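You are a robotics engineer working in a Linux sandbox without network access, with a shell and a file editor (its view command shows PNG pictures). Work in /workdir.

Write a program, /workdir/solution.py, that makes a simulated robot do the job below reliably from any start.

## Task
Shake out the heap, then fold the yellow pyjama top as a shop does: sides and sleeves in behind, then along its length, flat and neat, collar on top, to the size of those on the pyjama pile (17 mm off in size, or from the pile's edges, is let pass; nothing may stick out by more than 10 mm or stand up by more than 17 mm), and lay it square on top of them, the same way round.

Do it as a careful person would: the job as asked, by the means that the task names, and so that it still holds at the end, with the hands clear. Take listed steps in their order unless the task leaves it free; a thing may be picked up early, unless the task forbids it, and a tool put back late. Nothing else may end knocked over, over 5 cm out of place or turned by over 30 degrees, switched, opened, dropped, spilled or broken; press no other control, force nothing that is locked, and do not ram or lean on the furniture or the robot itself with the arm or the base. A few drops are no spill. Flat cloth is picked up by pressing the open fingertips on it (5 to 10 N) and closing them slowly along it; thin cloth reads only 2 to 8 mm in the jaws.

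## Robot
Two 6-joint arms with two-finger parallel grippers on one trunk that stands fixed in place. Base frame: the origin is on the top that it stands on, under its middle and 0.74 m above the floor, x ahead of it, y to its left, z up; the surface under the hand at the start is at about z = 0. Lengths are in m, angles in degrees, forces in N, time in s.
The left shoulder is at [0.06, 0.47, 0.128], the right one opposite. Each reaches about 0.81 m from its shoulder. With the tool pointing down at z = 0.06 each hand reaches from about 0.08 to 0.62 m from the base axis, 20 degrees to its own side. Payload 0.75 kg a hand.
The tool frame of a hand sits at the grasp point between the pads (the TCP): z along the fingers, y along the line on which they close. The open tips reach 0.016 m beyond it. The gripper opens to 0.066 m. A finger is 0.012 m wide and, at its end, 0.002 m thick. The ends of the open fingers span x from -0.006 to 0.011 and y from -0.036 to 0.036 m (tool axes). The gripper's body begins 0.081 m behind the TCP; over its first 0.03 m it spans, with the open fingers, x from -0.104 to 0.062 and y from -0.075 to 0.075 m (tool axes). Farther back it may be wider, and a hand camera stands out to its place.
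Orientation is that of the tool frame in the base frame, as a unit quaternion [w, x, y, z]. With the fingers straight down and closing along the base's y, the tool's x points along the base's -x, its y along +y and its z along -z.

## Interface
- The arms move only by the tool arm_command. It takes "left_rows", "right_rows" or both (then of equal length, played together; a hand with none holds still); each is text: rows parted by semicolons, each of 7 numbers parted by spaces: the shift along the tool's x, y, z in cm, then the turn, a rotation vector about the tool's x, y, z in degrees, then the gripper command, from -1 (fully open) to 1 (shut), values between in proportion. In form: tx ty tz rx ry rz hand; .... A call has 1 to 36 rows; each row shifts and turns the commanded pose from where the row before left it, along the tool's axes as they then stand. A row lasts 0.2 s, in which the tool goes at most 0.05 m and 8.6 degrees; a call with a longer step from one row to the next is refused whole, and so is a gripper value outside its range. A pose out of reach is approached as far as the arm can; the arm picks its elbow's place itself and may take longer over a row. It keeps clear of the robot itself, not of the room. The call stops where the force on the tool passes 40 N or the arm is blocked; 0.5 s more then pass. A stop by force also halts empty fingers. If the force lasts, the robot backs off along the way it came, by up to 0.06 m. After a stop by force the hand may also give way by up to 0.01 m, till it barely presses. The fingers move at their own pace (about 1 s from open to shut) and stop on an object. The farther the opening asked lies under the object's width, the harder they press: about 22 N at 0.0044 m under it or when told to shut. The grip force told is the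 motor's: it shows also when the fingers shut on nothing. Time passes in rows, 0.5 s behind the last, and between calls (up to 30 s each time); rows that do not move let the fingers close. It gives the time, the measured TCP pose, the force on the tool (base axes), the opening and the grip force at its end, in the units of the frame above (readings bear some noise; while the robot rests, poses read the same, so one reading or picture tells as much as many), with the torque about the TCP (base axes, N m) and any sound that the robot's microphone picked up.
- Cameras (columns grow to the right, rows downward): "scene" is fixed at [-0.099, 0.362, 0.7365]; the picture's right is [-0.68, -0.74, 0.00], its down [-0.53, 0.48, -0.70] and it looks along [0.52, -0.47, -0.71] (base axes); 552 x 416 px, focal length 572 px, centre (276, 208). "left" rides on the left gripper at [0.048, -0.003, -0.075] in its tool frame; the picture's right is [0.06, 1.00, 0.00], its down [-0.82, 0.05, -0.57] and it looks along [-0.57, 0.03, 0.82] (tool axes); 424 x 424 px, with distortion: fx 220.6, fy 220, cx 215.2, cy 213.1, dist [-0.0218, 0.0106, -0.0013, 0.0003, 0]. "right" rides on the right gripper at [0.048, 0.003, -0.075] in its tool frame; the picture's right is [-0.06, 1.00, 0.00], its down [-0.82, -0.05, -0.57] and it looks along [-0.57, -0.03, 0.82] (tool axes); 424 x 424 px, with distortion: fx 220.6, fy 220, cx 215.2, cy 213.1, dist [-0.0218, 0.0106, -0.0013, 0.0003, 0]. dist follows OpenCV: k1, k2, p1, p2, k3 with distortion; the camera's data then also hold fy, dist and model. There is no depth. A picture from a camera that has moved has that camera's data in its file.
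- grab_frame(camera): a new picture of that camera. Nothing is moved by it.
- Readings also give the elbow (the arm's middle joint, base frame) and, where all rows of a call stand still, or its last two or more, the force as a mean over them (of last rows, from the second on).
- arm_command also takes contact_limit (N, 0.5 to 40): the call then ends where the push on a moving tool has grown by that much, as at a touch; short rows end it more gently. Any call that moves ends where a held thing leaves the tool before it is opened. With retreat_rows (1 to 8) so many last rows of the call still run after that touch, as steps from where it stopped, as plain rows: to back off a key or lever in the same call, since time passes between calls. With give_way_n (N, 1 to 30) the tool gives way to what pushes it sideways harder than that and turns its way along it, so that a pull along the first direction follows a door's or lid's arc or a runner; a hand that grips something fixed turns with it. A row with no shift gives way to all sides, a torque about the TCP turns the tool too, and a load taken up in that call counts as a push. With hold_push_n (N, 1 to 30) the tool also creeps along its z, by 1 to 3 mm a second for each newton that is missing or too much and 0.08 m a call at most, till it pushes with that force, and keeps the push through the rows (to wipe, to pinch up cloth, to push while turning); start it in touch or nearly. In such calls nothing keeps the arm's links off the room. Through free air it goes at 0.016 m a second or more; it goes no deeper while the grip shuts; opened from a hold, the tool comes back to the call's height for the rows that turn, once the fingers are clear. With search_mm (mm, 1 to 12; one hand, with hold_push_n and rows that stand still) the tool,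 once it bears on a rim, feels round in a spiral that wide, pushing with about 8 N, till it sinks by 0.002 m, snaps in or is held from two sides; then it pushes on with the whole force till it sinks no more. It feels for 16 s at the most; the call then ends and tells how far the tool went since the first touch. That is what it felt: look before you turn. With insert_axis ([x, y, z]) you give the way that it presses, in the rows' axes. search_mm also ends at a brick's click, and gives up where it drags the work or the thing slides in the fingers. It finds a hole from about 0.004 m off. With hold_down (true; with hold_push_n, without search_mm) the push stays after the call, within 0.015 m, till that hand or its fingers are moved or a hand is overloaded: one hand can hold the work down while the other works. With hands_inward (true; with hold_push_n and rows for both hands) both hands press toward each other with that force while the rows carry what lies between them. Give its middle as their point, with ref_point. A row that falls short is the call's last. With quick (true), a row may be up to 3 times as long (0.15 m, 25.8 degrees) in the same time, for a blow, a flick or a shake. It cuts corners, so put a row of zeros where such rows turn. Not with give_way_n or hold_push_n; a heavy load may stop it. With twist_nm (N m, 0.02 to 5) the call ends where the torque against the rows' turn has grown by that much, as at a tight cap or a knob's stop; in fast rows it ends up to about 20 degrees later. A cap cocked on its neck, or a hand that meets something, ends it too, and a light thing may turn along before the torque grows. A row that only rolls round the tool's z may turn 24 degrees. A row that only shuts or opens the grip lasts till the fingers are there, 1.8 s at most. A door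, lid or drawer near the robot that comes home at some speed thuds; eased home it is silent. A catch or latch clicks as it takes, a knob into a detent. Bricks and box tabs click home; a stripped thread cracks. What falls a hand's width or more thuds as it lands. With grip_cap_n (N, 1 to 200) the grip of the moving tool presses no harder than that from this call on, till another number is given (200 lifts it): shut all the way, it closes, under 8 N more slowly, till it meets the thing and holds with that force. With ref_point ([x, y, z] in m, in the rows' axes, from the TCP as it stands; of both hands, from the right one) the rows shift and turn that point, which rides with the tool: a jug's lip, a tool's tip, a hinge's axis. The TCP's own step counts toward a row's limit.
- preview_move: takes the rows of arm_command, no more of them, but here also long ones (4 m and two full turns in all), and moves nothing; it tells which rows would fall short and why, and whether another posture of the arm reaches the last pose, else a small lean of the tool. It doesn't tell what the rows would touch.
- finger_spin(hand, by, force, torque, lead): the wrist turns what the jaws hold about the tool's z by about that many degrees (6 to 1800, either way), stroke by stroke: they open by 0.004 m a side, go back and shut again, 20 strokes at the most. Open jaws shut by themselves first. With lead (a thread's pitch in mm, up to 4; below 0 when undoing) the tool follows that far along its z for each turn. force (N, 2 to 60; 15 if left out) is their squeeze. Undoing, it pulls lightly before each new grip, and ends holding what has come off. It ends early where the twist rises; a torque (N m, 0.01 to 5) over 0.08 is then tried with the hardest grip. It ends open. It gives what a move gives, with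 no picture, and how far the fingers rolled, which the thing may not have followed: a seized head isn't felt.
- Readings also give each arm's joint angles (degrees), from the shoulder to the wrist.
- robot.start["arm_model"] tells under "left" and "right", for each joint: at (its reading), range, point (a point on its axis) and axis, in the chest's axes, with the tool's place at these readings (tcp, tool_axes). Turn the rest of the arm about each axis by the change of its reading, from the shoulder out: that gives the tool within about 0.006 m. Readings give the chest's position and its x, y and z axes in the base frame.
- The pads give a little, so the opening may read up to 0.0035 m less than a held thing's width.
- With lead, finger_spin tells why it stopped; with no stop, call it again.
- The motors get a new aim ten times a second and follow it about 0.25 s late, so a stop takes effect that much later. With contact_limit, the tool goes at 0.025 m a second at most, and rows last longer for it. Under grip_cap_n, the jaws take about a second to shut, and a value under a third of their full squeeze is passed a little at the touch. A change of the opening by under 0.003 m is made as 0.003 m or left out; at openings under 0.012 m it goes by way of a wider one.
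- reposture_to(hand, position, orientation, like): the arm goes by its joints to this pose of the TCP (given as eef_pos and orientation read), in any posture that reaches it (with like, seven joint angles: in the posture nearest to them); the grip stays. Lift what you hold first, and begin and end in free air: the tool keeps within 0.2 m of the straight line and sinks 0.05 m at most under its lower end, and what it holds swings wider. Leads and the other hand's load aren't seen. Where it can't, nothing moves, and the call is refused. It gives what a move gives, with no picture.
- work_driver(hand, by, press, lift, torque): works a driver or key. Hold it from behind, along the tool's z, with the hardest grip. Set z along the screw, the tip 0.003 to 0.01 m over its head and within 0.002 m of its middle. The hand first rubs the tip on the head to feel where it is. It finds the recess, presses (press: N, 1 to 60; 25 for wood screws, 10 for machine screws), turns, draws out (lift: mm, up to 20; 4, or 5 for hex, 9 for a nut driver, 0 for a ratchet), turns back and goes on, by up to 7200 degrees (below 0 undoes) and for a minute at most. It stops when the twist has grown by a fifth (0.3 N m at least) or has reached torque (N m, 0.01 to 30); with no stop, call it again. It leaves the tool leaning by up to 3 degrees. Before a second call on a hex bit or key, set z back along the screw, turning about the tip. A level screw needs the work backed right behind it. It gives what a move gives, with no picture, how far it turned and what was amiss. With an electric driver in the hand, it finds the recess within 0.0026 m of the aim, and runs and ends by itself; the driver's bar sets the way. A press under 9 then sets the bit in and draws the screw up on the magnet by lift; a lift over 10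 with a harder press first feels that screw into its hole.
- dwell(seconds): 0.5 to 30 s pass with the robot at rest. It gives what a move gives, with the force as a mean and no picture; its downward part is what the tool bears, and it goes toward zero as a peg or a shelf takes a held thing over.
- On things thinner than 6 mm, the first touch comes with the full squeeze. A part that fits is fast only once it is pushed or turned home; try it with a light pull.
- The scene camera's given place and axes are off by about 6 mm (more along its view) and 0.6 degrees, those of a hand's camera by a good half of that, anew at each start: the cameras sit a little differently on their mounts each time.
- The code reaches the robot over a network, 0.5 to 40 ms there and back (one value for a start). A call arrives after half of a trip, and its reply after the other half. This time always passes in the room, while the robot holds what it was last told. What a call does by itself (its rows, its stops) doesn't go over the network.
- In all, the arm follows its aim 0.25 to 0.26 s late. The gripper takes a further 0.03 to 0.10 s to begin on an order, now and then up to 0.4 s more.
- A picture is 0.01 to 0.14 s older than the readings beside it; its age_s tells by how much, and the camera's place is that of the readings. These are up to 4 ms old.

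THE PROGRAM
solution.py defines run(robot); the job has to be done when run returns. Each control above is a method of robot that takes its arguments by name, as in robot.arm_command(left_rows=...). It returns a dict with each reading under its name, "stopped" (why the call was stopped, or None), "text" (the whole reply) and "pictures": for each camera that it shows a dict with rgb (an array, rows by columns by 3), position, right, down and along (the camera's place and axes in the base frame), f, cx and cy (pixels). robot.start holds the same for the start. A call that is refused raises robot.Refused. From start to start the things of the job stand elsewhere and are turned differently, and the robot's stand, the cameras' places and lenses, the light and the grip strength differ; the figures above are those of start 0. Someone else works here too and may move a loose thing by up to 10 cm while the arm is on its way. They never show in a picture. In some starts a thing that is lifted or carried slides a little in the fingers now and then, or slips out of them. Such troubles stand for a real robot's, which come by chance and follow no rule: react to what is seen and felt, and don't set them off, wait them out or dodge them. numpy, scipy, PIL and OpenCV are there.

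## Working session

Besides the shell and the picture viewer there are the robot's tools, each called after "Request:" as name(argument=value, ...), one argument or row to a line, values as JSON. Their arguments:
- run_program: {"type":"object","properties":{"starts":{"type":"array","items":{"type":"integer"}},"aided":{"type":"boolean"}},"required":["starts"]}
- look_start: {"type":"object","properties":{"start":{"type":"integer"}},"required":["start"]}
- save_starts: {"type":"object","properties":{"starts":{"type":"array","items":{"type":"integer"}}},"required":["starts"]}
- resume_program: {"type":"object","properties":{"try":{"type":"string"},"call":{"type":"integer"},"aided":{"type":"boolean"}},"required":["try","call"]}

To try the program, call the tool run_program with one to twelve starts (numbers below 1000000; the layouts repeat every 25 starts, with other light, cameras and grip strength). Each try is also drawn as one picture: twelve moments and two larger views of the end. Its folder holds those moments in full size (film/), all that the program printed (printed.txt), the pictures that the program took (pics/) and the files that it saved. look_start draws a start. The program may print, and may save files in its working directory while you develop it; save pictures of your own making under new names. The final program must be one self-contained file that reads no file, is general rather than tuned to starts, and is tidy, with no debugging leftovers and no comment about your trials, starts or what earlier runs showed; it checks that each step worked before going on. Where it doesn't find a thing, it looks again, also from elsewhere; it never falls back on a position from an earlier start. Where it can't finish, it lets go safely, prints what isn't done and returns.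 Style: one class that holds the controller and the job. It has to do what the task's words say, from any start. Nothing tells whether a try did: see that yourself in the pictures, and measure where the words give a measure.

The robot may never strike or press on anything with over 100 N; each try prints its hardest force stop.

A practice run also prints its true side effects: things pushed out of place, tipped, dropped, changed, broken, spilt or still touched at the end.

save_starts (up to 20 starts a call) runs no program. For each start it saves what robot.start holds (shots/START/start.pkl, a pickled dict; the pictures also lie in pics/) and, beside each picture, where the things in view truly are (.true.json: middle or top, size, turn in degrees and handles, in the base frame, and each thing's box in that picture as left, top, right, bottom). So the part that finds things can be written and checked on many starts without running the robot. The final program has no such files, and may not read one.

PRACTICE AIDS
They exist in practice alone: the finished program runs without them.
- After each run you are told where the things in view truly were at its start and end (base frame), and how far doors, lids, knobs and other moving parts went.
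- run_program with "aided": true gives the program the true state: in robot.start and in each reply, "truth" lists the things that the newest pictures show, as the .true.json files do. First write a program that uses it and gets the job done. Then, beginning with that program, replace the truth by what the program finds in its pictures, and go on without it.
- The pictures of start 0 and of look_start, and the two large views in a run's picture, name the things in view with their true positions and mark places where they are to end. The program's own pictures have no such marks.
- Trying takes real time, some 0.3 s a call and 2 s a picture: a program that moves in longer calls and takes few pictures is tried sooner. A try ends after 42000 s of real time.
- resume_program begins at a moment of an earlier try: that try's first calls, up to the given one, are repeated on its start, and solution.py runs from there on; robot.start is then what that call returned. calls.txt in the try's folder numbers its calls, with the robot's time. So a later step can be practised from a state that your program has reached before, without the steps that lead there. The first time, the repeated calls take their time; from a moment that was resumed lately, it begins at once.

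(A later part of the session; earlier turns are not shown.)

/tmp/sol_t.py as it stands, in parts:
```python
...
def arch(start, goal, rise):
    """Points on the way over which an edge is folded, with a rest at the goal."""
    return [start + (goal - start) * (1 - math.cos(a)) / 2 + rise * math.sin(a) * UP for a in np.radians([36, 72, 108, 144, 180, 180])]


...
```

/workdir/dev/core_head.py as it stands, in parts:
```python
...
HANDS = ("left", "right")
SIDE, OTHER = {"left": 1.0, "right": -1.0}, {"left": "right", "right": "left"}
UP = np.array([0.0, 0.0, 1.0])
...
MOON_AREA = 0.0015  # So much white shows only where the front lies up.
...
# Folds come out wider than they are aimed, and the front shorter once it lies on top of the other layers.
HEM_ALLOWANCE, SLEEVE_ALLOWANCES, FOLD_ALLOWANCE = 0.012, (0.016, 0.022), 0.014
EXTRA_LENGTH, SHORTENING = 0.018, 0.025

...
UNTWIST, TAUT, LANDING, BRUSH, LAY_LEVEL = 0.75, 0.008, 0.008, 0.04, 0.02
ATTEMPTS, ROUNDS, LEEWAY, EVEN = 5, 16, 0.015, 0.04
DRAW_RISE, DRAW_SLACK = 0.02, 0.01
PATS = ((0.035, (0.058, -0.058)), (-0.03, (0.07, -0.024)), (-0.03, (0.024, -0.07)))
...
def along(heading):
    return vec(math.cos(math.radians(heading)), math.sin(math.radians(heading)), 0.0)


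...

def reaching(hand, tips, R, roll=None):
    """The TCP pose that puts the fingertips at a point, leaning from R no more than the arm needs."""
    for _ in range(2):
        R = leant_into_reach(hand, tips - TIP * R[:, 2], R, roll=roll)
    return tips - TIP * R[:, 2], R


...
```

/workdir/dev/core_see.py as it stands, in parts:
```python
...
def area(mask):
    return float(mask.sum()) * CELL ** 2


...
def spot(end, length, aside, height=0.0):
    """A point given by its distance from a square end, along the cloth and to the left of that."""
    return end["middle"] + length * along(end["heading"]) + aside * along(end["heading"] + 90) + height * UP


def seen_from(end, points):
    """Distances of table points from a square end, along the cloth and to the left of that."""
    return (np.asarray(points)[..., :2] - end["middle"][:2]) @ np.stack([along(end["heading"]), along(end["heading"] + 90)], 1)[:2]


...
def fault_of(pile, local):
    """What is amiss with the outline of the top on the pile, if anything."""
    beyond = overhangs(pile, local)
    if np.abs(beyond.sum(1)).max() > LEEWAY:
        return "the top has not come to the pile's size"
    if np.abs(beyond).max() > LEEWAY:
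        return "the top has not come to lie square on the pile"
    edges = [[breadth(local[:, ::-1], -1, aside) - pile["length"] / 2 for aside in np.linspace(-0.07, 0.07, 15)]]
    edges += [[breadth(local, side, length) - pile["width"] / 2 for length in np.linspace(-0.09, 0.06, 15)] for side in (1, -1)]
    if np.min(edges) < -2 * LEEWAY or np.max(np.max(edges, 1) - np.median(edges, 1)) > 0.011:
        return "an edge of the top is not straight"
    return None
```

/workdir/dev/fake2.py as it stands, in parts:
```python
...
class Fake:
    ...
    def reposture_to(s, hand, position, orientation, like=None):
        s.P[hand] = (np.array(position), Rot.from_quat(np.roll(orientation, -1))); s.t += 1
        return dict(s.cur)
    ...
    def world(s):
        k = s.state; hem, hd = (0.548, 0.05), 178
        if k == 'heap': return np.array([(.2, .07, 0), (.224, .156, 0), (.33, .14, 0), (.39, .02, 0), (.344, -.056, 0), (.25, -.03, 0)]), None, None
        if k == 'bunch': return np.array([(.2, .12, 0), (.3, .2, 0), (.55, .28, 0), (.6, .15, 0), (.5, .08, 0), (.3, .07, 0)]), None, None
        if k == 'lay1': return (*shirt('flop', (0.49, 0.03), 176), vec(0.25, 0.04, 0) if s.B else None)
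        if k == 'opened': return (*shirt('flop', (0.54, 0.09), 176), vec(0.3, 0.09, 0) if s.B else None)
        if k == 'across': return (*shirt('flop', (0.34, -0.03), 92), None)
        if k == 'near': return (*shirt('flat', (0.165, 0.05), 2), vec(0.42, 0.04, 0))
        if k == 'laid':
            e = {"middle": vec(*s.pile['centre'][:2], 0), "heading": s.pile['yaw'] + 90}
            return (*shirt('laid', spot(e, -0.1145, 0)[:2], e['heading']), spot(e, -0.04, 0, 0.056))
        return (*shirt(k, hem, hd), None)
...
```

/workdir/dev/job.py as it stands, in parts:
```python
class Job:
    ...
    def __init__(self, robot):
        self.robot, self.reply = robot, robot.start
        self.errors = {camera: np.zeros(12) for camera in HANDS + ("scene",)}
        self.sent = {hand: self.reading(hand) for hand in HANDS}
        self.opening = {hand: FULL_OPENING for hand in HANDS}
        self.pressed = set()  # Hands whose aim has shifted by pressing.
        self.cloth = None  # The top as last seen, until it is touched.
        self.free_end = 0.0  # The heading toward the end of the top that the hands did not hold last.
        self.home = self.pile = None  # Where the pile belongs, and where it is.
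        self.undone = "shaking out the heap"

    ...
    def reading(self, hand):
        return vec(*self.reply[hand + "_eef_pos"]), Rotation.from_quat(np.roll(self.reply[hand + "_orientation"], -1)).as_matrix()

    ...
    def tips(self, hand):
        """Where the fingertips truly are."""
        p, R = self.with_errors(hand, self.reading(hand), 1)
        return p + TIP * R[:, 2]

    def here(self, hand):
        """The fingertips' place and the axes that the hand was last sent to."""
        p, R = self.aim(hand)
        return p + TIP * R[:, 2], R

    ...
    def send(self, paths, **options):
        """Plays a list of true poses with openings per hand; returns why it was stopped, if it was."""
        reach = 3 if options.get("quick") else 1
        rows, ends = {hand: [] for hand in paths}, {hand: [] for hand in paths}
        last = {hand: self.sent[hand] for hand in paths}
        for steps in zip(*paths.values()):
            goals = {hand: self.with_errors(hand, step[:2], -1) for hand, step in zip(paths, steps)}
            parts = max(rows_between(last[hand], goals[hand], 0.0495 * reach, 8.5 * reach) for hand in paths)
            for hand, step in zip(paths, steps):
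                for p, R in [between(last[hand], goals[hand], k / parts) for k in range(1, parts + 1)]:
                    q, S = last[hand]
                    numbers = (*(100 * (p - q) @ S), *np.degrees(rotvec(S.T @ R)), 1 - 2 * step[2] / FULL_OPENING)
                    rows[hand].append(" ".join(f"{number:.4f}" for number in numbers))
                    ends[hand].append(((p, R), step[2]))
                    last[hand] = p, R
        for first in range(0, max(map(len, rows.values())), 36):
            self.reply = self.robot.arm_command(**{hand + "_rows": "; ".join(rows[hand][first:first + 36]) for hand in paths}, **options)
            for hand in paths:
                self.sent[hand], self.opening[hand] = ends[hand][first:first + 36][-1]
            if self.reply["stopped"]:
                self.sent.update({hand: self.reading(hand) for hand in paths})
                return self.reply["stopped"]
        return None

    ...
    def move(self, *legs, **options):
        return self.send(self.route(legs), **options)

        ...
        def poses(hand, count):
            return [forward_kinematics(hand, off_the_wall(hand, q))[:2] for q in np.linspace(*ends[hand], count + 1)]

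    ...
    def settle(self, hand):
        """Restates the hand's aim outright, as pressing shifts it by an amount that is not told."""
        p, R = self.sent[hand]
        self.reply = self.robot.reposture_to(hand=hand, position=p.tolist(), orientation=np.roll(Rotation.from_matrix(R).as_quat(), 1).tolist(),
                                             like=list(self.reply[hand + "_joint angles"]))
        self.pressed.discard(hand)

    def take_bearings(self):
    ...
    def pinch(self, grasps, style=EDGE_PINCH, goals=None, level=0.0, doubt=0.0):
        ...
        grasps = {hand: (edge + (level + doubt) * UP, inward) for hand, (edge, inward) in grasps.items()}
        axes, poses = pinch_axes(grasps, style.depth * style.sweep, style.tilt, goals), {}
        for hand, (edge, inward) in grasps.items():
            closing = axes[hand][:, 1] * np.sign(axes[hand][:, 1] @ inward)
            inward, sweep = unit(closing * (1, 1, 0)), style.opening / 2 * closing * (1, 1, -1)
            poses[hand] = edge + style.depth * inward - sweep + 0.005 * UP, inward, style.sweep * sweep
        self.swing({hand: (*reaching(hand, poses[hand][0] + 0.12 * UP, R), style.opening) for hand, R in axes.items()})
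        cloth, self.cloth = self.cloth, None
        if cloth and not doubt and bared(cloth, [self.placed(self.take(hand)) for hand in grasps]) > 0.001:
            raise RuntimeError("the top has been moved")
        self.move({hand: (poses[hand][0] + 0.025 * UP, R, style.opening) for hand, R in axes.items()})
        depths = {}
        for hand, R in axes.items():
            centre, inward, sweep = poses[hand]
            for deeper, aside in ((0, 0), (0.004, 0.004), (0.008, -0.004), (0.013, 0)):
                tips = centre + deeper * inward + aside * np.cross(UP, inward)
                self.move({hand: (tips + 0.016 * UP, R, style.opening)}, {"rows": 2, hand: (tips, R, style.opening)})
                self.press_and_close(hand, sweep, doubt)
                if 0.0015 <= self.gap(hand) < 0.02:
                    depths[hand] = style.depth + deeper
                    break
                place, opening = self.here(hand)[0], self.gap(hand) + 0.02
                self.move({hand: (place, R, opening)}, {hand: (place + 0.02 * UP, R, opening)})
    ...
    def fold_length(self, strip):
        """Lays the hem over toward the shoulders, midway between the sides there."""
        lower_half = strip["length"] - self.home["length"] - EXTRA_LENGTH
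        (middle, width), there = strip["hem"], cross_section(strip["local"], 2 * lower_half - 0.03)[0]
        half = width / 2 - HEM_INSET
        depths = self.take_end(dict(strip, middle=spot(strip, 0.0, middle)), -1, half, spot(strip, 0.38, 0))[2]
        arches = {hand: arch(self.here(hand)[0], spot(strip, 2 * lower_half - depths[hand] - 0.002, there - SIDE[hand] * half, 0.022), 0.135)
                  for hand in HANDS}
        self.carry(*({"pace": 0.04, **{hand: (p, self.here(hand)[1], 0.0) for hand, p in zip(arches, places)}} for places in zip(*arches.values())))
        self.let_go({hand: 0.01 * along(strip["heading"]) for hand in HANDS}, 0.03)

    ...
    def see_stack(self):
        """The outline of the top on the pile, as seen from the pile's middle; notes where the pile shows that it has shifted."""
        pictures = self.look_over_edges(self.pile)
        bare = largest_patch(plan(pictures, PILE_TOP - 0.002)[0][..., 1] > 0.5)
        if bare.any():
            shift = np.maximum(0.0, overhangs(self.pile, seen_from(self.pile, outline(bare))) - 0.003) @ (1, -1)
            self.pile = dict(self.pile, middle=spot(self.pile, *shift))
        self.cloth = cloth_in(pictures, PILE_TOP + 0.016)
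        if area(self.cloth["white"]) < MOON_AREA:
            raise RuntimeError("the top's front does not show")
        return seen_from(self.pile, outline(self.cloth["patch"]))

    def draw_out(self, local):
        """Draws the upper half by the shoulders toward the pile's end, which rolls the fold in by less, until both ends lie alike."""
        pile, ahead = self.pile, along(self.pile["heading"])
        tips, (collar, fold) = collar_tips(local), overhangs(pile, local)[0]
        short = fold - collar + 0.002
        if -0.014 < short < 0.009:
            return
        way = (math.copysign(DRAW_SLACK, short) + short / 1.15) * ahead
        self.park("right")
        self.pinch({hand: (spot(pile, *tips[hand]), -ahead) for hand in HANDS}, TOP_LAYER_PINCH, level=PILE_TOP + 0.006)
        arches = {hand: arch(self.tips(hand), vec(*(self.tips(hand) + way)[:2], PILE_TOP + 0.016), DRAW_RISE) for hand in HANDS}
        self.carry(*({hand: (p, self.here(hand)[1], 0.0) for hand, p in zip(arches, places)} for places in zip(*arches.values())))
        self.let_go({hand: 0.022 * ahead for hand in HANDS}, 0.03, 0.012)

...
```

```bash
cd /workdir/dev; python3 - <<'E'
def sub(f,*pairs):
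    s=open(f).read()
    for a,b in pairs:
        assert s.count(a)==1,(f,a,s.count(a))
        s=s.replace(a,b)
    open(f,'w').write(s)
sub('core_head.py',
 ("HEM_ALLOWANCE, SLEEVE_ALLOWANCES, FOLD_ALLOWANCE = 0.012, (0.016, 0.022), 0.014","HEM_ALLOWANCE, SLEEVE_ALLOWANCES, FOLD_ALLOWANCE = 0.012, (0.011, 0.017), 0.014"),
 ("EXTRA_LENGTH, SHORTENING = 0.018, 0.025","EXTRA_LENGTH, SHORTENING = 0.026, 0.039"),
 ("ATTEMPTS, ROUNDS, LEEWAY, EVEN = 5, 16, 0.015, 0.04","ATTEMPTS, ROUNDS, EVEN = 5, 30, 0.04\nLEAST, MOST = -0.013, 0.016  # How far the top's outline may differ from the pile's."),
 ("DRAW_RISE, DRAW_SLACK = 0.02, 0.01","DRAW_RISE, DRAW_SLACK, DRAW_GAIN = 0.02, 0.012, 1.7"),
)
sub('core_see.py',
 ("""    if np.abs(beyond.sum(1)).max() > LEEWAY:
""","""    if beyond.sum(1).min() < LEAST or beyond.sum(1).max() > MOST:
"""),
 ("""    if np.abs(beyond).max() > LEEWAY:
""","""    if beyond.min() < LEAST or beyond.max() > MOST:
"""),
 ("np.min(edges) < -2 * LEEWAY","np.min(edges) < -0.03"),
)
sub('job.py',
 ("""            for hand in paths:
                self.sent[hand], self.opening[hand] = ends[hand][first:first + 36][-1]
""","""            for hand in paths:
                self.sent[hand], self.opening[hand] = ends[hand][first:first + 36][-1]
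                if self.astray(hand, self.sent[hand][0], self.reading(hand)[0]):
"""),
) if False else None
sub('job.py',
 ("""                self.sent[hand], self.opening[hand] = ends[hand][first:first + 36][-1]
""","""                self.sent[hand], self.opening[hand] = ends[hand][first:first + 36][-1]
                if astray(self.reading(hand)[0], self.sent[hand][0]):
                    self.sent[hand] = self.reading(hand)
                    self.pressed.add(hand)
"""),
 ("""        self.pressed = set()  # Hands whose aim has shifted by pressing.""","""        self.pressed = set()  # Hands whose aim has shifted by pressing or by being held back."""),
 ("""        self.reply = self.robot.reposture_to(hand=hand, position=p.tolist(), orientation=np.roll(Rotation.from_matrix(R).as_quat(), 1).tolist(),
                                             like=list(self.reply[hand + "_joint angles"]))
        self.pressed.discard(hand)
""","""        orientation = np.roll(Rotation.from_matrix(R).as_quat(), 1).tolist()
        with contextlib.suppress(self.robot.Refused):
            self.reply = self.robot.reposture_to(hand=hand, position=p.tolist(), orientation=orientation,
                                                 like=list(self.reply[hand + "_joint angles"]))
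            self.pressed.discard(hand)
"""),
 ("for hand in grasps]) > 0.001:","for hand in grasps]) > 0.002:"),
 ("""        self.move({hand: (poses[hand][0] + 0.025 * UP, R, style.opening) for hand, R in axes.items()})
        depths = {}
""","""        self.move({hand: (poses[hand][0] + 0.025 * UP, R, style.opening) for hand, R in axes.items()})
        if any(astray(self.tips(hand), poses[hand][0] + 0.025 * UP) for hand in axes):
            raise RuntimeError("a hand does not get to the cloth")
        depths = {}
"""),
 ("((0, 0), (0.004, 0.004), (0.008, -0.004), (0.013, 0)):","((0, 0), (0.004, 0.004), (0.008, -0.004), (0.013, 0), (0.03, 0)):"),
 ("""        arches = {hand: arch(self.here(hand)[0], spot(strip, 2 * lower_half - depths[hand] - 0.002, there - SIDE[hand] * half, 0.022), 0.135)
                  for hand in HANDS}
""","""        held = {hand: seen_from(strip, self.tips(hand))[1] - middle - 0.003 * SIDE[hand] for hand in HANDS}
        arches = {hand: arch(self.here(hand)[0], spot(strip, 2 * lower_half - depths[hand] - 0.002, there + held[hand] - 0.002, 0.022), 0.135)
                  for hand in HANDS}
"""),
 ("""        if area(self.cloth["white"]) < MOON_AREA:""","""        if area(self.cloth["white"]) < MOON_AREA / 2:"""),
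 ("short + short / 1.15","short + short / 1.15") if False else ("short / 1.15","short / DRAW_GAIN"),
)
sub('core_head.py',
 ('''def reaching(hand''','''def astray(place, aim):
    """Whether a hand is farther from its aim than the friction of its joints explains."""
    return np.linalg.norm((place - aim) / (0.04, 0.04, 0.08)) > 1


def reaching(hand'''))
E
grep -n "LEEWAY" *.py | grep -v "^old\|job_cloth\|job_pile" | head; python3 - <<'E'
import re,glob,numpy as np
n=0
for f in sorted(glob.glob(f'/workdir/runs/02[6-9]_start*/log.txt')):
    for l in open(f):
        for m in re.finditer(r' ([lr]) \[([^\]]*)\] e\[([^\]]*)\]',l):
            v=np.array(m.group(3).split(),float)
            if np.linalg.norm(v/(40,40,80))>0.8 and '137' not in f and '115' not in f: print(f.split('/')[3],v)
E
```

```text
v7.py:7:    return dict(ATTEMPTS=2, LEEWAY=0.022, CORNER_SKEW=skew, CORNER_BACK=back, EXTRA_LENGTH=(0.006, 0.015)[k // 3 % 2], UNTWIST=(0.75, 1.0)[k // 6])
v8.py:7:    v = dict(ATTEMPTS=1, LEEWAY=0.05, EVEN=0.04, CORNER_SKEW=40.0, CORNER_BACK=-0.003, EXTRA_LENGTH=0.006, SHORTENING=0.02, PULL=-0.002, LANDING=0.006,
v9.py:6:    v = dict(ATTEMPTS=1, LEEWAY=0.05, EVEN=0.04, CORNER_SKEW=40.0, CORNER_BACK=-0.003, SHORTENING=0.022, PULL=0.0, LANDING=0.008)
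026_start54 [ 13. -31. -24.]
027_start86 [-12. -50.   3.]
028_start104 [-46.  -7.  14.]
028_start104 [-45.  19. -25.]
```

```bash
cd /workdir/dev; python3 - <<'E'
s=open('fake2.py').read()
s=s.replace("(.25, -.03, 0)]), None, None","(.25, -.03, 0)]) + float(os.environ.get('SHIFT', 0)) * along(137.5 * s.n), None, None")
open('fake2.py','w').write(s)
E
cat > v12.py <<'E'


def variant(s, attempt):
    return dict(ATTEMPTS=3, FORCED=0, CAP=16000) if AIDED else dict(ATTEMPTS=5, FORCED=0, CAP=40000)
E
./mk devrun.py v12.py; time SHIFT=0.1 ./fk
```

```text
26:
real	2m16.284s
user	3m55.717s
sys	0m20.679s
```

```bash
cd /workdir/dev; head -20 /tmp/a.txt; time SHIFT=0.06 SLIP=0.03 ./fk; grep -c "^done" /tmp/a.txt /tmp/b.txt; grep -h "failed\|BUG" /tmp/a.txt /tmp/b.txt
```

```text
done
0 real 10
sim time 416 releases 9
done
1 real 10
sim time 415 releases 9
done
2 real 10
sim time 418 releases 9
done
3 real 11
sim time 414 releases 9
done
4 real 10
sim time 411 releases 9
done
5 real 10
sim time 420 releases 9
done
6 real 10
13: infeasible 64.99999999999994 left [0.206 0.289 0.302] [-22.3689 -36.7408 115.4896 -33.9584  87.4018  25.6197] sim time 477 
26:
/tmp/a.txt:13
/tmp/b.txt:12
real	2m20.775s
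user	4m9.770s
sys	0m21.044s
```

```bash
cd /workdir/dev
./mk devrun.py v12.py; python3 -c "import ast;ast.parse(open('/workdir/solution.py').read())"; df -h /workdir | tail -1
```

```text
/dev/vda        252G   21G   61G  25% /
```

Request:
run_program(
  starts=[150,152,154,155,158,161,163,165,167,171,173,174],
  aided=true,
)

```text
start 150: the program ran to its end; ended at 535 s after 390 calls; force stops 0; side effects: none; picture: runs/030_start150/film.png
truly, at the start (base frame, m): yellow pyjama top middle [0.288, 0.057, 0.032], its own corners (two of the hem, then the upper outer ends) [[0.209, 0.053, 0.001], [0.281, 0.062, 0.001], [0.337, -0.041, 0.001], [0.233, 0.134, 0.001]], the middle of its top edge [0.372, 0.035, 0.005], 20% lying open; folded pyjama top middle [0.374, -0.37, 0.031], turned -88.0 degrees; folded pyjama top middle [0.384, -0.365, 0.01], turned -91.0 degrees
truly, at the end (base frame, m): yellow pyjama top middle [0.364, -0.381, 0.053], its own corners (two of the hem, then the upper outer ends) [[0.448, -0.361, 0.055], [0.434, -0.403, 0.05], [0.395, -0.35, 0.059], [0.394, -0.436, 0.053]], the middle of its top edge [0.462, -0.383, 0.043], 26% lying open; folded pyjama top middle [0.38, -0.387, 0.031], turned -91.0 degrees; folded pyjama top middle [0.391, -0.385, 0.01], turned -91.0 degrees
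done
150 real 3374

start 152: the program ran to its end; ended at 512 s after 372 calls; force stops 0; side effects: none; picture: runs/030_start152/film.png
truly, at the start (base frame, m): yellow pyjama top middle [0.282, 0.039, 0.032], its own corners (two of the hem, then the upper outer ends) [[0.361, 0.043, 0.001], [0.289, 0.034, 0.001], [0.233, 0.137, 0.001], [0.337, -0.038, 0.001]], the middle of its top edge [0.198, 0.061, 0.005], 20% lying open; folded pyjama top middle [0.385, -0.43, 0.031], turned -69.0 degrees; folded pyjama top middle [0.393, -0.422, 0.01], turned -71.0 degrees
truly, at the end (base frame, m): yellow pyjama top middle [0.384, -0.447, 0.055], its own corners (two of the hem, then the upper outer ends) [[0.452, -0.42, 0.045], [0.437, -0.446, 0.059], [0.408, -0.396, 0.063], [0.431, -0.48, 0.061]], the middle of its top edge [0.491, -0.419, 0.047], 26% lying open; folded pyjama top middle [0.394, -0.444, 0.031], turned -73.0 degrees; folded pyjama top middle [0.404, -0.436, 0.01], turned -73.0 degrees
done
152 real 3496

start 154: the program ran to its end; ended at 538 s after 396 calls; force stops 0; side effects: none; picture: runs/030_start154/film.png
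truly, at the start (base frame, m): yellow pyjama top middle [0.288, 0.057, 0.032], its own corners (two of the hem, then the upper outer ends) [[0.209, 0.053, 0.001], [0.281, 0.062, 0.001], [0.337, -0.041, 0.001], [0.233, 0.134, 0.001]], the middle of its top edge [0.372, 0.035, 0.005], 20% lying open; folded pyjama top middle [0.457, -0.412, 0.031], turned -117.0 degrees; folded pyjama top middle [0.466, -0.408, 0.01], turned -119.0 degrees
truly, at the end (base frame, m): yellow pyjama top middle [0.434, -0.401, 0.054], its own corners (two of the hem, then the upper outer ends) [[0.495, -0.42, 0.053], [0.464, -0.459, 0.054], [0.474, -0.394, 0.055], [0.432, -0.455, 0.056]], the middle of its top edge [0.53, -0.427, 0.043], 27% lying open; folded pyjama top middle [0.458, -0.416, 0.031], turned -119.0 degrees; folded pyjama top middle [0.464, -0.414, 0.01], turned -120.0 degrees
done
154 real 3678

start 155: the program ran to its end; ended at 1742 s after 1258 calls; force stops 0; side effects: none; picture: runs/030_start155/film.png
truly, at the start (base frame, m): yellow pyjama top middle [0.282, 0.039, 0.032], its own corners (two of the hem, then the upper outer ends) [[0.361, 0.044, 0.001], [0.289, 0.035, 0.001], [0.233, 0.137, 0.001], [0.337, -0.038, 0.001]], the middle of its top edge [0.198, 0.061, 0.005], 20% lying open; folded pyjama top middle [0.359, -0.411, 0.031], turned -77.0 degrees; folded pyjama top middle [0.369, -0.398, 0.01], turned -80.0 degrees
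truly, at the end (base frame, m): yellow pyjama top middle [0.345, -0.429, 0.054], its own corners (two of the hem, then the upper outer ends) [[0.424, -0.409, 0.053], [0.407, -0.445, 0.059], [0.358, -0.369, 0.056], [0.39, -0.476, 0.057]], the middle of its top edge [0.461, -0.404, 0.045], 27% lying open; folded pyjama top middle [0.367, -0.424, 0.031], turned -87.0 degrees; folded pyjama top middle [0.384, -0.418, 0.01], turned -87.0 degrees
While laying the top on the pile, the top has not come to the pile's size: shaking it out anew.
done
155 real 9982

start 158: the program ran to its end; ended at 537 s after 381 calls; force stops 0; side effects: none; picture: runs/030_start158/film.png
truly, at the start (base frame, m): yellow pyjama top middle [0.282, 0.039, 0.032], its own corners (two of the hem, then the upper outer ends) [[0.361, 0.044, 0.001], [0.289, 0.035, 0.001], [0.233, 0.137, 0.001], [0.337, -0.038, 0.001]], the middle of its top edge [0.198, 0.061, 0.005], 20% lying open; folded pyjama top middle [0.44, -0.411, 0.031], turned -89.0 degrees; folded pyjama top middle [0.45, -0.408, 0.01], turned -92.0 degrees
truly, at the end (base frame, m): yellow pyjama top middle [0.425, -0.422, 0.053], its own corners (two of the hem, then the upper outer ends) [[0.506, -0.418, 0.054], [0.466, -0.452, 0.051], [0.446, -0.374, 0.058], [0.435, -0.467, 0.051]], the middle of its top edge [0.533, -0.427, 0.043], 26% lying open; folded pyjama top middle [0.445, -0.424, 0.031], turned -94.0 degrees; folded pyjama top middle [0.457, -0.425, 0.01], turned -94.0 degrees
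done
158 real 3573

start 161: the program ran to its end; ended at 3023 s after 2234 calls; force stops 0; side effects: pj pile was pushed out of place; pj top is still touched; picture: runs/030_start161/film.png
truly, at the start (base frame, m): yellow pyjama top middle [0.282, 0.039, 0.032], its own corners (two of the hem, then the upper outer ends) [[0.361, 0.044, 0.001], [0.289, 0.035, 0.001], [0.233, 0.137, 0.001], [0.337, -0.038, 0.001]], the middle of its top edge [0.198, 0.061, 0.005], 20% lying open; folded pyjama top middle [0.462, -0.45, 0.031], turned -87.0 degrees; folded pyjama top middle [0.473, -0.445, 0.01], turned -90.0 degrees
truly, at the end (base frame, m): yellow pyjama top middle [0.374, -0.17, 0.056], its own corners (two of the hem, then the upper outer ends) [[0.413, -0.121, 0.054], [0.427, -0.178, 0.05], [0.388, -0.119, 0.054], [0.421, -0.189, 0.051]], the middle of its top edge [0.477, -0.128, 0.051], 26% lying open; folded pyjama top middle [0.404, -0.167, 0.031], turned -64.0 degrees; folded pyjama top middle [0.415, -0.162, 0.01], turned -64.0 degrees
While laying the top flat, the cloth has slipped or caught.
While laying the top flat, the cloth has slipped or caught.
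While laying the top flat, the fingers get no hold on the cloth.
While laying the top flat, the top does not come to lie flat: shaking it out anew.
While laying the top on the pile, the top has not come to the pile's size: shaking it out anew.
While laying the top flat, the right hand cannot reach [0.46 0.11 0.01].
BUG cap
161 real 16082

start 163: the program ran to its end; ended at 564 s after 421 calls; force stops 0; side effects: none; picture: runs/030_start163/film.png
truly, at the start (base frame, m): yellow pyjama top middle [0.288, 0.057, 0.032], its own corners (two of the hem, then the upper outer ends) [[0.209, 0.053, 0.001], [0.281, 0.062, 0.001], [0.337, -0.041, 0.001], [0.233, 0.134, 0.001]], the middle of its top edge [0.372, 0.035, 0.005], 20% lying open; folded pyjama top middle [0.468, -0.336, 0.031], turned -58.0 degrees; folded pyjama top middle [0.473, -0.331, 0.01], turned -60.0 degrees
truly, at the end (base frame, m): yellow pyjama top middle [0.463, -0.352, 0.053], its own corners (two of the hem, then the upper outer ends) [[0.528, -0.291, 0.052], [0.535, -0.34, 0.049], [0.458, -0.3, 0.055], [0.518, -0.381, 0.051]], the middle of its top edge [0.541, -0.287, 0.043], 28% lying open; folded pyjama top middle [0.475, -0.344, 0.031], turned -61.0 degrees; folded pyjama top middle [0.484, -0.34, 0.01], turned -61.0 degrees
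done
163 real 3523

start 165: the program ran to its end; ended at 806 s after 619 calls; force stops 4, the hardest at 40 N; side effects: pj pile was pushed out of place; picture: runs/030_start165/film.png
truly, at the start (base frame, m): yellow pyjama top middle [0.288, 0.057, 0.032], its own corners (two of the hem, then the upper outer ends) [[0.209, 0.053, 0.001], [0.281, 0.062, 0.001], [0.337, -0.041, 0.001], [0.233, 0.134, 0.001]], the middle of its top edge [0.372, 0.035, 0.005], 20% lying open; folded pyjama top middle [0.39, -0.343, 0.031], turned -104.0 degrees; folded pyjama top middle [0.4, -0.343, 0.01], turned -106.0 degrees
truly, at the end (base frame, m): yellow pyjama top middle [0.348, 0.18, 0.016], its own corners (two of the hem, then the upper outer ends) [[0.452, 0.222, 0.003], [0.442, 0.2, 0.002], [0.432, 0.075, 0.001], [0.283, 0.28, 0.003]], the middle of its top edge [0.22, 0.079, 0.02], 43% lying open; folded pyjama top middle [0.388, -0.15, 0.031], turned -72.0 degrees; folded pyjama top middle [0.399, -0.143, 0.01], turned -72.0 degrees
While laying the top on the pile, the top has not come to the pile's size: shaking it out anew.
failed the pile does not slide as it should
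165 real 4406

start 167: the program ran to its end; ended at 677 s after 475 calls; force stops 0; side effects: none; picture: runs/030_start167/film.png
truly, at the start (base frame, m): yellow pyjama top middle [0.288, 0.107, 0.032], its own corners (two of the hem, then the upper outer ends) [[0.209, 0.103, 0.001], [0.281, 0.112, 0.001], [0.337, 0.009, 0.001], [0.233, 0.184, 0.001]], the middle of its top edge [0.372, 0.085, 0.005], 20% lying open; folded pyjama top middle [0.294, -0.362, 0.031], turned -103.0 degrees; folded pyjama top middle [0.304, -0.363, 0.01], turned -106.0 degrees
truly, at the end (base frame, m): yellow pyjama top middle [0.296, -0.376, 0.053], its own corners (two of the hem, then the upper outer ends) [[0.372, -0.369, 0.051], [0.337, -0.41, 0.05], [0.35, -0.355, 0.056], [0.321, -0.424, 0.051]], the middle of its top edge [0.402, -0.415, 0.049], 29% lying open; folded pyjama top middle [0.294, -0.382, 0.031], turned -106.0 degrees; folded pyjama top middle [0.306, -0.384, 0.01], turned -107.0 degrees
done
167 real 4853

start 171: the program ran to its end; ended at 3339 s after 2318 calls; force stops 0; side effects: none; picture: runs/030_start171/film.png
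truly, at the start (base frame, m): yellow pyjama top middle [0.282, 0.039, 0.032], its own corners (two of the hem, then the upper outer ends) [[0.361, 0.043, 0.001], [0.289, 0.034, 0.001], [0.233, 0.137, 0.001], [0.337, -0.038, 0.001]], the middle of its top edge [0.198, 0.061, 0.005], 20% lying open; folded pyjama top middle [0.451, -0.42, 0.031], turned -56.0 degrees; folded pyjama top middle [0.456, -0.415, 0.01], turned -59.0 degrees
truly, at the end (base frame, m): yellow pyjama top middle [0.459, -0.418, 0.051], its own corners (two of the hem, then the upper outer ends) [[0.516, -0.375, 0.049], [0.521, -0.454, 0.049], [0.467, -0.375, 0.054], [0.509, -0.431, 0.047]], the middle of its top edge [0.558, -0.347, 0.043], 31% lying open; folded pyjama top middle [0.482, -0.421, 0.01], turned -69.0 degrees
While laying the top flat, the fingers get no hold on the cloth.
While laying the top flat, the hands would meet.
While laying the top on the pile, the top has not come to the pile's size: shaking it out anew.
While laying the top flat, the right hand cannot reach [0.47 0.11 0.02].
While laying the top on the pile, the top has not come to the pile's size: shaking it out anew.
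While laying the top flat, the fingers get no hold on the cloth.
While laying the top flat, the hands would meet.
failed the top has not come to the pile's size
171 real 15336

start 173: the program ran to its end; ended at 2216 s after 1626 calls; force stops 0; side effects: none; picture: runs/030_start173/film.png
truly, at the start (base frame, m): yellow pyjama top middle [0.282, 0.039, 0.032], its own corners (two of the hem, then the upper outer ends) [[0.361, 0.044, 0.001], [0.289, 0.035, 0.001], [0.233, 0.137, 0.001], [0.337, -0.038, 0.001]], the middle of its top edge [0.198, 0.061, 0.005], 20% lying open; folded pyjama top middle [0.455, -0.416, 0.031], turned -113.0 degrees; folded pyjama top middle [0.464, -0.411, 0.01], turned -116.0 degrees
truly, at the end (base frame, m): yellow pyjama top middle [0.449, -0.427, 0.055], its own corners (two of the hem, then the upper outer ends) [[0.516, -0.448, 0.052], [0.478, -0.502, 0.051], [0.496, -0.411, 0.059], [0.442, -0.486, 0.056]], the middle of its top edge [0.545, -0.456, 0.052], 26% lying open; folded pyjama top middle [0.464, -0.435, 0.031], turned -118.0 degrees; folded pyjama top middle [0.473, -0.434, 0.01], turned -120.0 degrees
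While laying the top on the pile, the top has not come to the pile's size: shaking it out anew.
While laying the top flat, the right hand cannot reach [0.49 0.13 0.02].
While laying the top flat, the right hand cannot reach [0.48 0.14 0.02].
While laying the top on the pile, the top has not come to the pile's size: shaking it out anew.
failed the top has not come to the pile's size
173 real 11053

start 174: the program ran to its end; ended at 1312 s after 1013 calls; force stops 0; side effects: none; picture: runs/030_start174/film.png
truly, at the start (base frame, m): yellow pyjama top middle [0.288, 0.057, 0.032], its own corners (two of the hem, then the upper outer ends) [[0.209, 0.053, 0.001], [0.281, 0.062, 0.001], [0.337, -0.041, 0.001], [0.233, 0.134, 0.001]], the middle of its top edge [0.372, 0.035, 0.005], 20% lying open; folded pyjama top middle [0.406, -0.387, 0.031], turned -71.0 degrees; folded pyjama top middle [0.415, -0.378, 0.01], turned -73.0 degrees
truly, at the end (base frame, m): yellow pyjama top middle [0.392, -0.399, 0.055], its own corners (two of the hem, then the upper outer ends) [[0.461, -0.371, 0.051], [0.435, -0.414, 0.049], [0.403, -0.354, 0.054], [0.42, -0.443, 0.057]], the middle of its top edge [0.508, -0.367, 0.047], 26% lying open; folded pyjama top middle [0.416, -0.398, 0.031], turned -81.0 degrees; folded pyjama top middle [0.429, -0.389, 0.01], turned -81.0 degrees
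While laying the top on the pile, the top's front does not show: shaking it out anew.
done
174 real 7449
```

```bash
cd /workdir/dev; python3 pf.py 030 all all | cut -c1-170
```

```text
150 021 max -30  17   4  -3 size -13   2 | fold   8  15 | left  -8   1 | right -22  -7 | moon 0.0031 z  36 est   2  -1  -1  -2 teal   4 -138   2  -2
150 023 max  -2  -1   5  -4 size  -3   1 | fold  -8  -2 | left   0   3 | right -14  -7 | moon 0.0026 z  32 est   3  -1  -1  -2 teal   3 -202 -41 -72
152 020 max -25  11  -4   8 size -14   3 | fold   1   9 | left -21 -11 | right -27  -1 | moon 0.0027 z  44 est   6  -1  -2  -3 teal   2 -140   2  -1
152 022 max  -2  -8  -2  -4 size -10  -6 | fold -14 -10 | left  -8  -7 | right -15  -5 | moon 0.0027 z  38 est   6   0  -2  -3 teal -24 -151 -166  -1
154 021 max -35  25   3  -2 size -10   1 | fold   9  24 | left -51   1 | right -39  -6 | moon 0.0028 z  56 est  -7   4  -1  -1 teal   2 -158 -97  -4
154 023 max -20  16   7  -2 size  -3   5 | fold   9  15 | left  -5   5 | right -23  -6 | moon 0.0027 z  36 est  -7   4  -1  -1 teal   2 -163 -97  -4
155 020 max -44  26  11 -15 size -18  -4 | fold -17  22 | left -30  -1 | right -55 -21 | moon 0.0032 z  43 est   0  -1  -2  -2 teal   4 -11  -1  -2
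155 022 max   1  15  17 -16 size  16   0 | fold -57  13 | left  -3   7 | right -40 -23 | moon 0.0020 z  39 est   2  -1  -2  -2 teal  -1  -6 -92  -1
155 023 max   2  14  16 -16 size  16   0 | fold -57  13 | left  -6   7 | right -40 -23 | moon 0.0020 z  39 est   2  -1  -2  -2 teal   0  -6 -90  -2
155 025 max  12   9  21 -15 size  21   6 | fold -66   7 | left   1  12 | right -49 -27 | moon 0.0018 z  38 est   2  -2  -2  -2 teal -25  -5 -143  -2
155 026 max  12   9  20 -15 size  21   5 | fold -66   7 | left   1  13 | right -50 -27 | moon 0.0018 z  38 est   2  -2  -2  -2 teal -25  -5 -143  -2
155 027 max  12  10  21 -14 size  22   7 | fold -62   8 | left   3  12 | right -48 -26 | moon 0.0019 z  37 est   2  -2  -2  -2 teal -25  -4 -142  -1
155 111 max -23  14  -1   6 size  -9   5 | fold  -5  11 | left -17  -9 | right -27   2 | moon 0.0031 z  44 est   0  -1  -2  -2 teal   5 -165  -1  -2
155 113 max   2   3   2   9 size   6  11 | fold  -6   2 | left -18  -4 | right  -7   5 | moon 0.0028 z  35 est   4   0  -2  -2 teal   3 -184  -3 -108
158 020 max -48  30  -2   0 size -18  -3 | fold  22  27 | left -41  -6 | right -56  -2 | moon 0.0031 z  34 est -10  -2  -2  -2 teal   8 -155   4  -4
158 022 max -14   7   0   1 size  -7   0 | fold   4   6 | left  -5  -1 | right -12  -2 | moon 0.0027 z  34 est  -4  -1  -2  -2 teal  -3 -204 -52 -67
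161 144 max -16  20  21  -1 size   4  21 | fold  13  18 | left   4  18 | right -25  -4 | moon 0.0016 z  34 est  -3   1   3   2 teal   0 -197  -5 -85
161 146 max   7  11  29  -7 size  18  23 | fold   4  10 | left  21  28 | right -36  -9 | moon 0.0012 z  38 est   1  15   3   2 teal -26 -125 -174  18
161 147 max   8  11  30  -9 size  19  21 | fold   4   9 | left  22  28 | right -35 -11 | moon 0.0023 z  38 est   3   0   3   2 teal -22 -126 -158   4
161 149 max  17   2  33  -6 size  19  26 | fold  -8   2 | left  22  30 | right -36 -10 | moon 0.0026 z  43 est   4  -1   3   2 teal -28 -124 -157   4
161 150 max  17   3  33  -6 size  20  27 | fold  -6   2 | left  22  30 | right -37 -10 | moon 0.0026 z  43 est   4  -2   3   2 teal -28 -122 -155   2
161 151 max  18   3  32  -5 size  21  27 | fold  -6   3 | left  22  30 | right -35 -10 | moon 0.0025 z  42 est   4  -2   3   2 teal -29 -122 -157   2
161 203 max -14   6  18   0 size  -8  18 | fold  -4   2 | left   9  13 | right -31 -12 | moon 0.0019 z  47 est   0   0   2   1 teal   5 -128  -7  -5
163 022 max -28  16   3   5 size -12   7 | fold   2  10 | left -10  -1 | right -31  -1 | moon 0.0031 z  39 est  -2   4  -2  -2 teal   6 -161  -1  -2
163 024 max   1  -2   8   3 size   0  11 | fold  -9  -5 | left -10   2 | right -11   1 | moon 0.0028 z  30 est   1   5  -2  -2 teal   0 -204 -26 -93
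165 022 max -21  22  14  10 size   1  23 | fold  11  20 | left -44  11 | right -26   5 | moon 0.0029 z  41 est  -2   4   0  -1 teal   2 -160   1  -1
165 024 max  -5  19  15   9 size  14  24 | fold   7  15 | left -10  13 | right -17   6 | moon 0.0028 z  37 est  -2   4   0  -1 teal   2 -174   1 -109
165 025 max  -7  18  15   9 size  11  24 | fold   8  15 | left  -8  13 | right -17   6 | moon 0.0028 z  37 est  -2   4   0  -1 teal   2 -172   1 -104
165 027 max   0  17  17   9 size  17  26 | fold   5  12 | left  -1  14 | right -11   4 | moon 0.0026 z  37 est  -2   4   0  -1 teal   1 -181   1 -115
165 028 max   2  14  17   9 size  16  26 | fold   5  12 | left   0  14 | right -11   4 | moon 0.0026 z  37 est  -2   4   0  -1 teal  -1 -181   1 -114
165 030 max   2  12  17  10 size  14  27 | fold  -1   9 | left   5  13 | right -11   5 | moon 0.0025 z  37 est  -1   4   0  -1 teal  -1 -189   1 -146
167 021 max -66  21   4   6 size -45  10 | fold   7  17 | left -106  -2 | right -65  -7 | moon 0.0025 z  68 est -10   4  -3  -3 teal  -1 -146   0  -2
167 023 max -31  -2   9   2 size -32  11 | fold  -5  -3 | left   3   6 | right -20  -5 | moon 0.0025 z  63 est -10   4  -3  -3 teal   3 -196 -38 -18
167 024 max -31  -1   9   2 size -33  11 | fold  -5  -3 | left   4   6 | right -18  -6 | moon 0.0025 z  63 est -10   4  -3  -3 teal  -1 -196 -38 -35
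167 026 max -11  -7  13  -3 size -18  10 | fold -17 -10 | left   6  11 | right -15  -9 | moon 0.0025 z  56 est -10   5  -3  -3 teal -202  -3 -15 -16
167 027 max -10  -7  15  -3 size -17  12 | fold -17 -10 | left   6  11 | right -15  -8 | moon 0.0025 z  56 est -10   5  -3  -3 teal -202  -3 -13 -20
167 029 max   2   0  15  -5 size   2  10 | fold -10  -2 | left   7  12 | right -12  -9 | moon 0.0025 z  33 est  -9   5  -3  -3 teal -212  -3 -17 -81
171 039 max  -3  -5  16   1 size  -8  17 | fold -11  -7 | left   6  10 | right -12  -1 | moon 0.0022 z  57 est   0   5   0   0 teal  -5 -183 -124  -2
171 040 max   1  -2  16   2 size  -1  18 | fold  -8  -3 | left   8  10 | right -11  -1 | moon 0.0028 z  34 est   0   5   0   0 teal  -8 -183 -135  -2
171 041 max   1   1  17   2 size   1  19 | fold  -5  -1 | left   8  11 | right -11   0 | moon 0.0028 z  34 est   0   5   0   0 teal  -8 -185 -135  -2
171 042 max  -1  -2  16   1 size  -3  18 | fold  -7  -3 | left   8  10 | right -12  -1 | moon 0.0028 z  36 est   0   5   0   0 teal  -8 -183 -135  -2
171 043 max   0   1  16   1 size   0  18 | fold  -5  -1 | left   8  10 | right -12   0 | moon 0.0028 z  36 est   0   5   0   0 teal  -9 -183 -135  -2
171 044 max  -1   0  16   1 size  -1  17 | fold  -7  -2 | left   8  11 | right -11   0 | moon 0.0028 z  36 est   0   5   0   0 teal  -9 -185 -135  -2
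171 101 max  -1   0  17  12 size  -1  29 | fold -10  -2 | left  -6  16 | right -12   2 | moon 0.0027 z  59 est   1   5   1   0 teal  -1 -179   4 -104
171 102 max  -4   2  17  13 size  -2  30 | fold  -8   1 | left  -6  15 | right -12   4 | moon 0.0028 z  51 est   1   5   1   0 teal  -1 -180   1 -106
171 103 max  -5   5  17  14 size   0  30 | fold  -5   3 | left  -4  15 | right -14   5 | moon 0.0029 z  51 est   1   5   1   0 teal  -1 -179   2 -103
171 105 max   7  -3  18  12 size   4  30 | fold -11  -5 | left  13  18 | right -12   5 | moon 0.0028 z  35 est   1   5   1   0 teal -26 -179 -175  -2
171 106 max   7  -1  18  12 size   6  30 | fold  -8  -2 | left  10  16 | right -11   5 | moon 0.0029 z  35 est   1   5   1   0 teal -25 -181 -175  -2
171 107 max   8  -3  20  12 size   4  32 | fold -11  -5 | left  14  18 | right -12   4 | moon 0.0028 z  35 est   1   5   1   0 teal -26 -178 -176  -2
171 178 max -14   2  19  11 size -12  30 | fold  -8   0 | left   7  12 | right -26   5 | moon 0.0023 z  43 est   0   5   1   0 teal  -3 -164 -124  -2
171 180 max  10  -4  34   7 size   7  41 | fold -22 -10 | left  19  28 | right -11   1 | moon 0.0028 z  34 est   4  17   1   0 teal -18 -168 -158  16
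171 181 max  12  -3  34   7 size   9  40 | fold -18  -7 | left  19  27 | right -11   1 | moon 0.0028 z  34 est   5   4   1   0 teal -12 -166 -139   3
171 182 max  13  -4  33   6 size   9  39 | fold -22  -8 | left  20  29 | right -11   1 | moon 0.0028 z  34 est   5   4   1   0 teal -14 -166 -142   3
171 183 max  12  -4  33   6 size   8  40 | fold -20  -7 | left  20  29 | right -11   1 | moon 0.0028 z  34 est   5   4   1   0 teal -14 -166 -142   3
171 184 max  13  -4  33   6 size   9  39 | fold -22  -8 | left  19  29 | right -11   1 | moon 0.0028 z  34 est   5   4   1   0 teal -20 -166 -148   3
173 020 max -32  23  -6  18 size  -9  12 | fold  14  22 | left -53 -10 | right -20  12 | moon 0.0030 z  43 est  -9  -1  -3  -2 teal   6 -167   1  -4
173 022 max  -4   7   0  15 size   3  15 | fold   2   5 | left  -8  -4 | right   2   8 | moon 0.0025 z  32 est  -5  -2  -3  -2 teal   3 -210 -20 -140
173 023 max  -4   7   0  15 size   3  15 | fold   3   5 | left  -8  -4 | right   2   8 | moon 0.0026 z  32 est  -5  -2  -3  -2 teal   3 -211 -20 -138
173 024 max  -2   7   1  15 size   5  17 | fold   2   5 | left  -7  -3 | right   2   8 | moon 0.0025 z  31 est  -5  -2  -3  -2 teal   3 -215 -33 -138
173 025 max  -2   7   2  15 size   5  17 | fold   2   5 | left  -7  -3 | right   2   8 | moon 0.0025 z  31 est  -5  -2  -3  -2 teal   3 -215 -33 -140
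173 026 max  -2   6   4  14 size   5  18 | fold   1   4 | left  -6  -2 | right   1   8 | moon 0.0024 z  31 est  -5  -1  -3  -2 teal -24 -186 -175  -4
173 071 max -41  21   1   7 size -20   8 | fold  14  18 | left -30  -4 | right -33   3 | moon 0.0030 z  48 est  -7  -1  -2  -3 teal   4 -149   2  -2
173 073 max  -3  10   4  11 size   7  15 | fold   1   9 | left -10  -2 | right -13   9 | moon 0.0025 z  35 est  -6  -1  -2  -3 teal -23 -178 -172  -3
173 074 max  -2  10   4  11 size   8  15 | fold   0   8 | left -10  -1 | right -13   9 | moon 0.0026 z  35 est  -6  -1  -2  -3 teal -23 -178 -172  -3
173 075 max  -1  11   5  11 size  10  16 | fold   1   9 | left -10   1 | right -13   8 | moon 0.0024 z  36 est  -6  -1  -2  -3 teal -22 -181 -171  -3
173 076 max  -1  10   5  11 size   9  16 | fold   1   9 | left -10   1 | right -13   9 | moon 0.0025 z  36 est  -6  -1  -2  -3 teal -23 -178 -172  -2
173 077 max  -3  11   6  11 size   8  17 | fold   1  10 | left  -8   1 | right -13   9 | moon 0.0024 z  36 est  -6  -1  -2  -3 teal -23 -178 -172  -2
173 128 max -42  16   0   9 size -26   9 | fold   6  14 | left -88  -6 | right -35   3 | moon 0.0026 z  67 est  -7   1  -3  -2 teal   4 -150   0  -2
173 130 max -14  -2   1  10 size -16  11 | fold  -6  -4 | left  -7  -2 | right -16   2 | moon 0.0026 z  47 est  -5   1  -3  -2 teal   3 -179   0 -89
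173 131 max -13  -2   1  10 size -14  11 | fold  -6  -4 | left  -7  -2 | right -18   2 | moon 0.0026 z  47 est  -5   1  -3  -2 teal   3 -179   0 -84
173 132 max -15  -2   1  10 size -17  11 | fold  -5  -3 | left  -7  -2 | right -16   2 | moon 0.0026 z  44 est  -5   1  -3  -2 teal   3 -179   0 -89
173 133 max -14  -2   1  11 size -16  11 | fold  -6  -4 | left  -7  -2 | right -16   2 | moon 0.0026 z  44 est  -5   1  -3  -2 teal   3 -183   0 -89
173 134 max -14  -2   1  10 size -16  11 | fold  -5  -4 | left  -6  -1 | right -18   1 | moon 0.0026 z  44 est  -5   1  -3  -2 teal   3 -191 -15 -90
174 021 max -55  34   9  28 size -21  37 | fold -14   9 | left -46   0 | right -118   2 | moon 0.0000 z  61 est  -4   1  -4  -3 teal   6 -125   2  -2
174 081 max -38  20   4   2 size -19   5 | fold  -7  16 | left -40  -1 | right -40 -12 | moon 0.0032 z  48 est  -5   1  -4  -3 teal   6 -116   0  -2
174 083 max -13   7   6  -2 size  -6   4 | fold  -9   1 | left  -3   3 | right -24 -11 | moon 0.0028 z  36 est  -2   1  -4  -3 teal   2 -131 -113  -2
```

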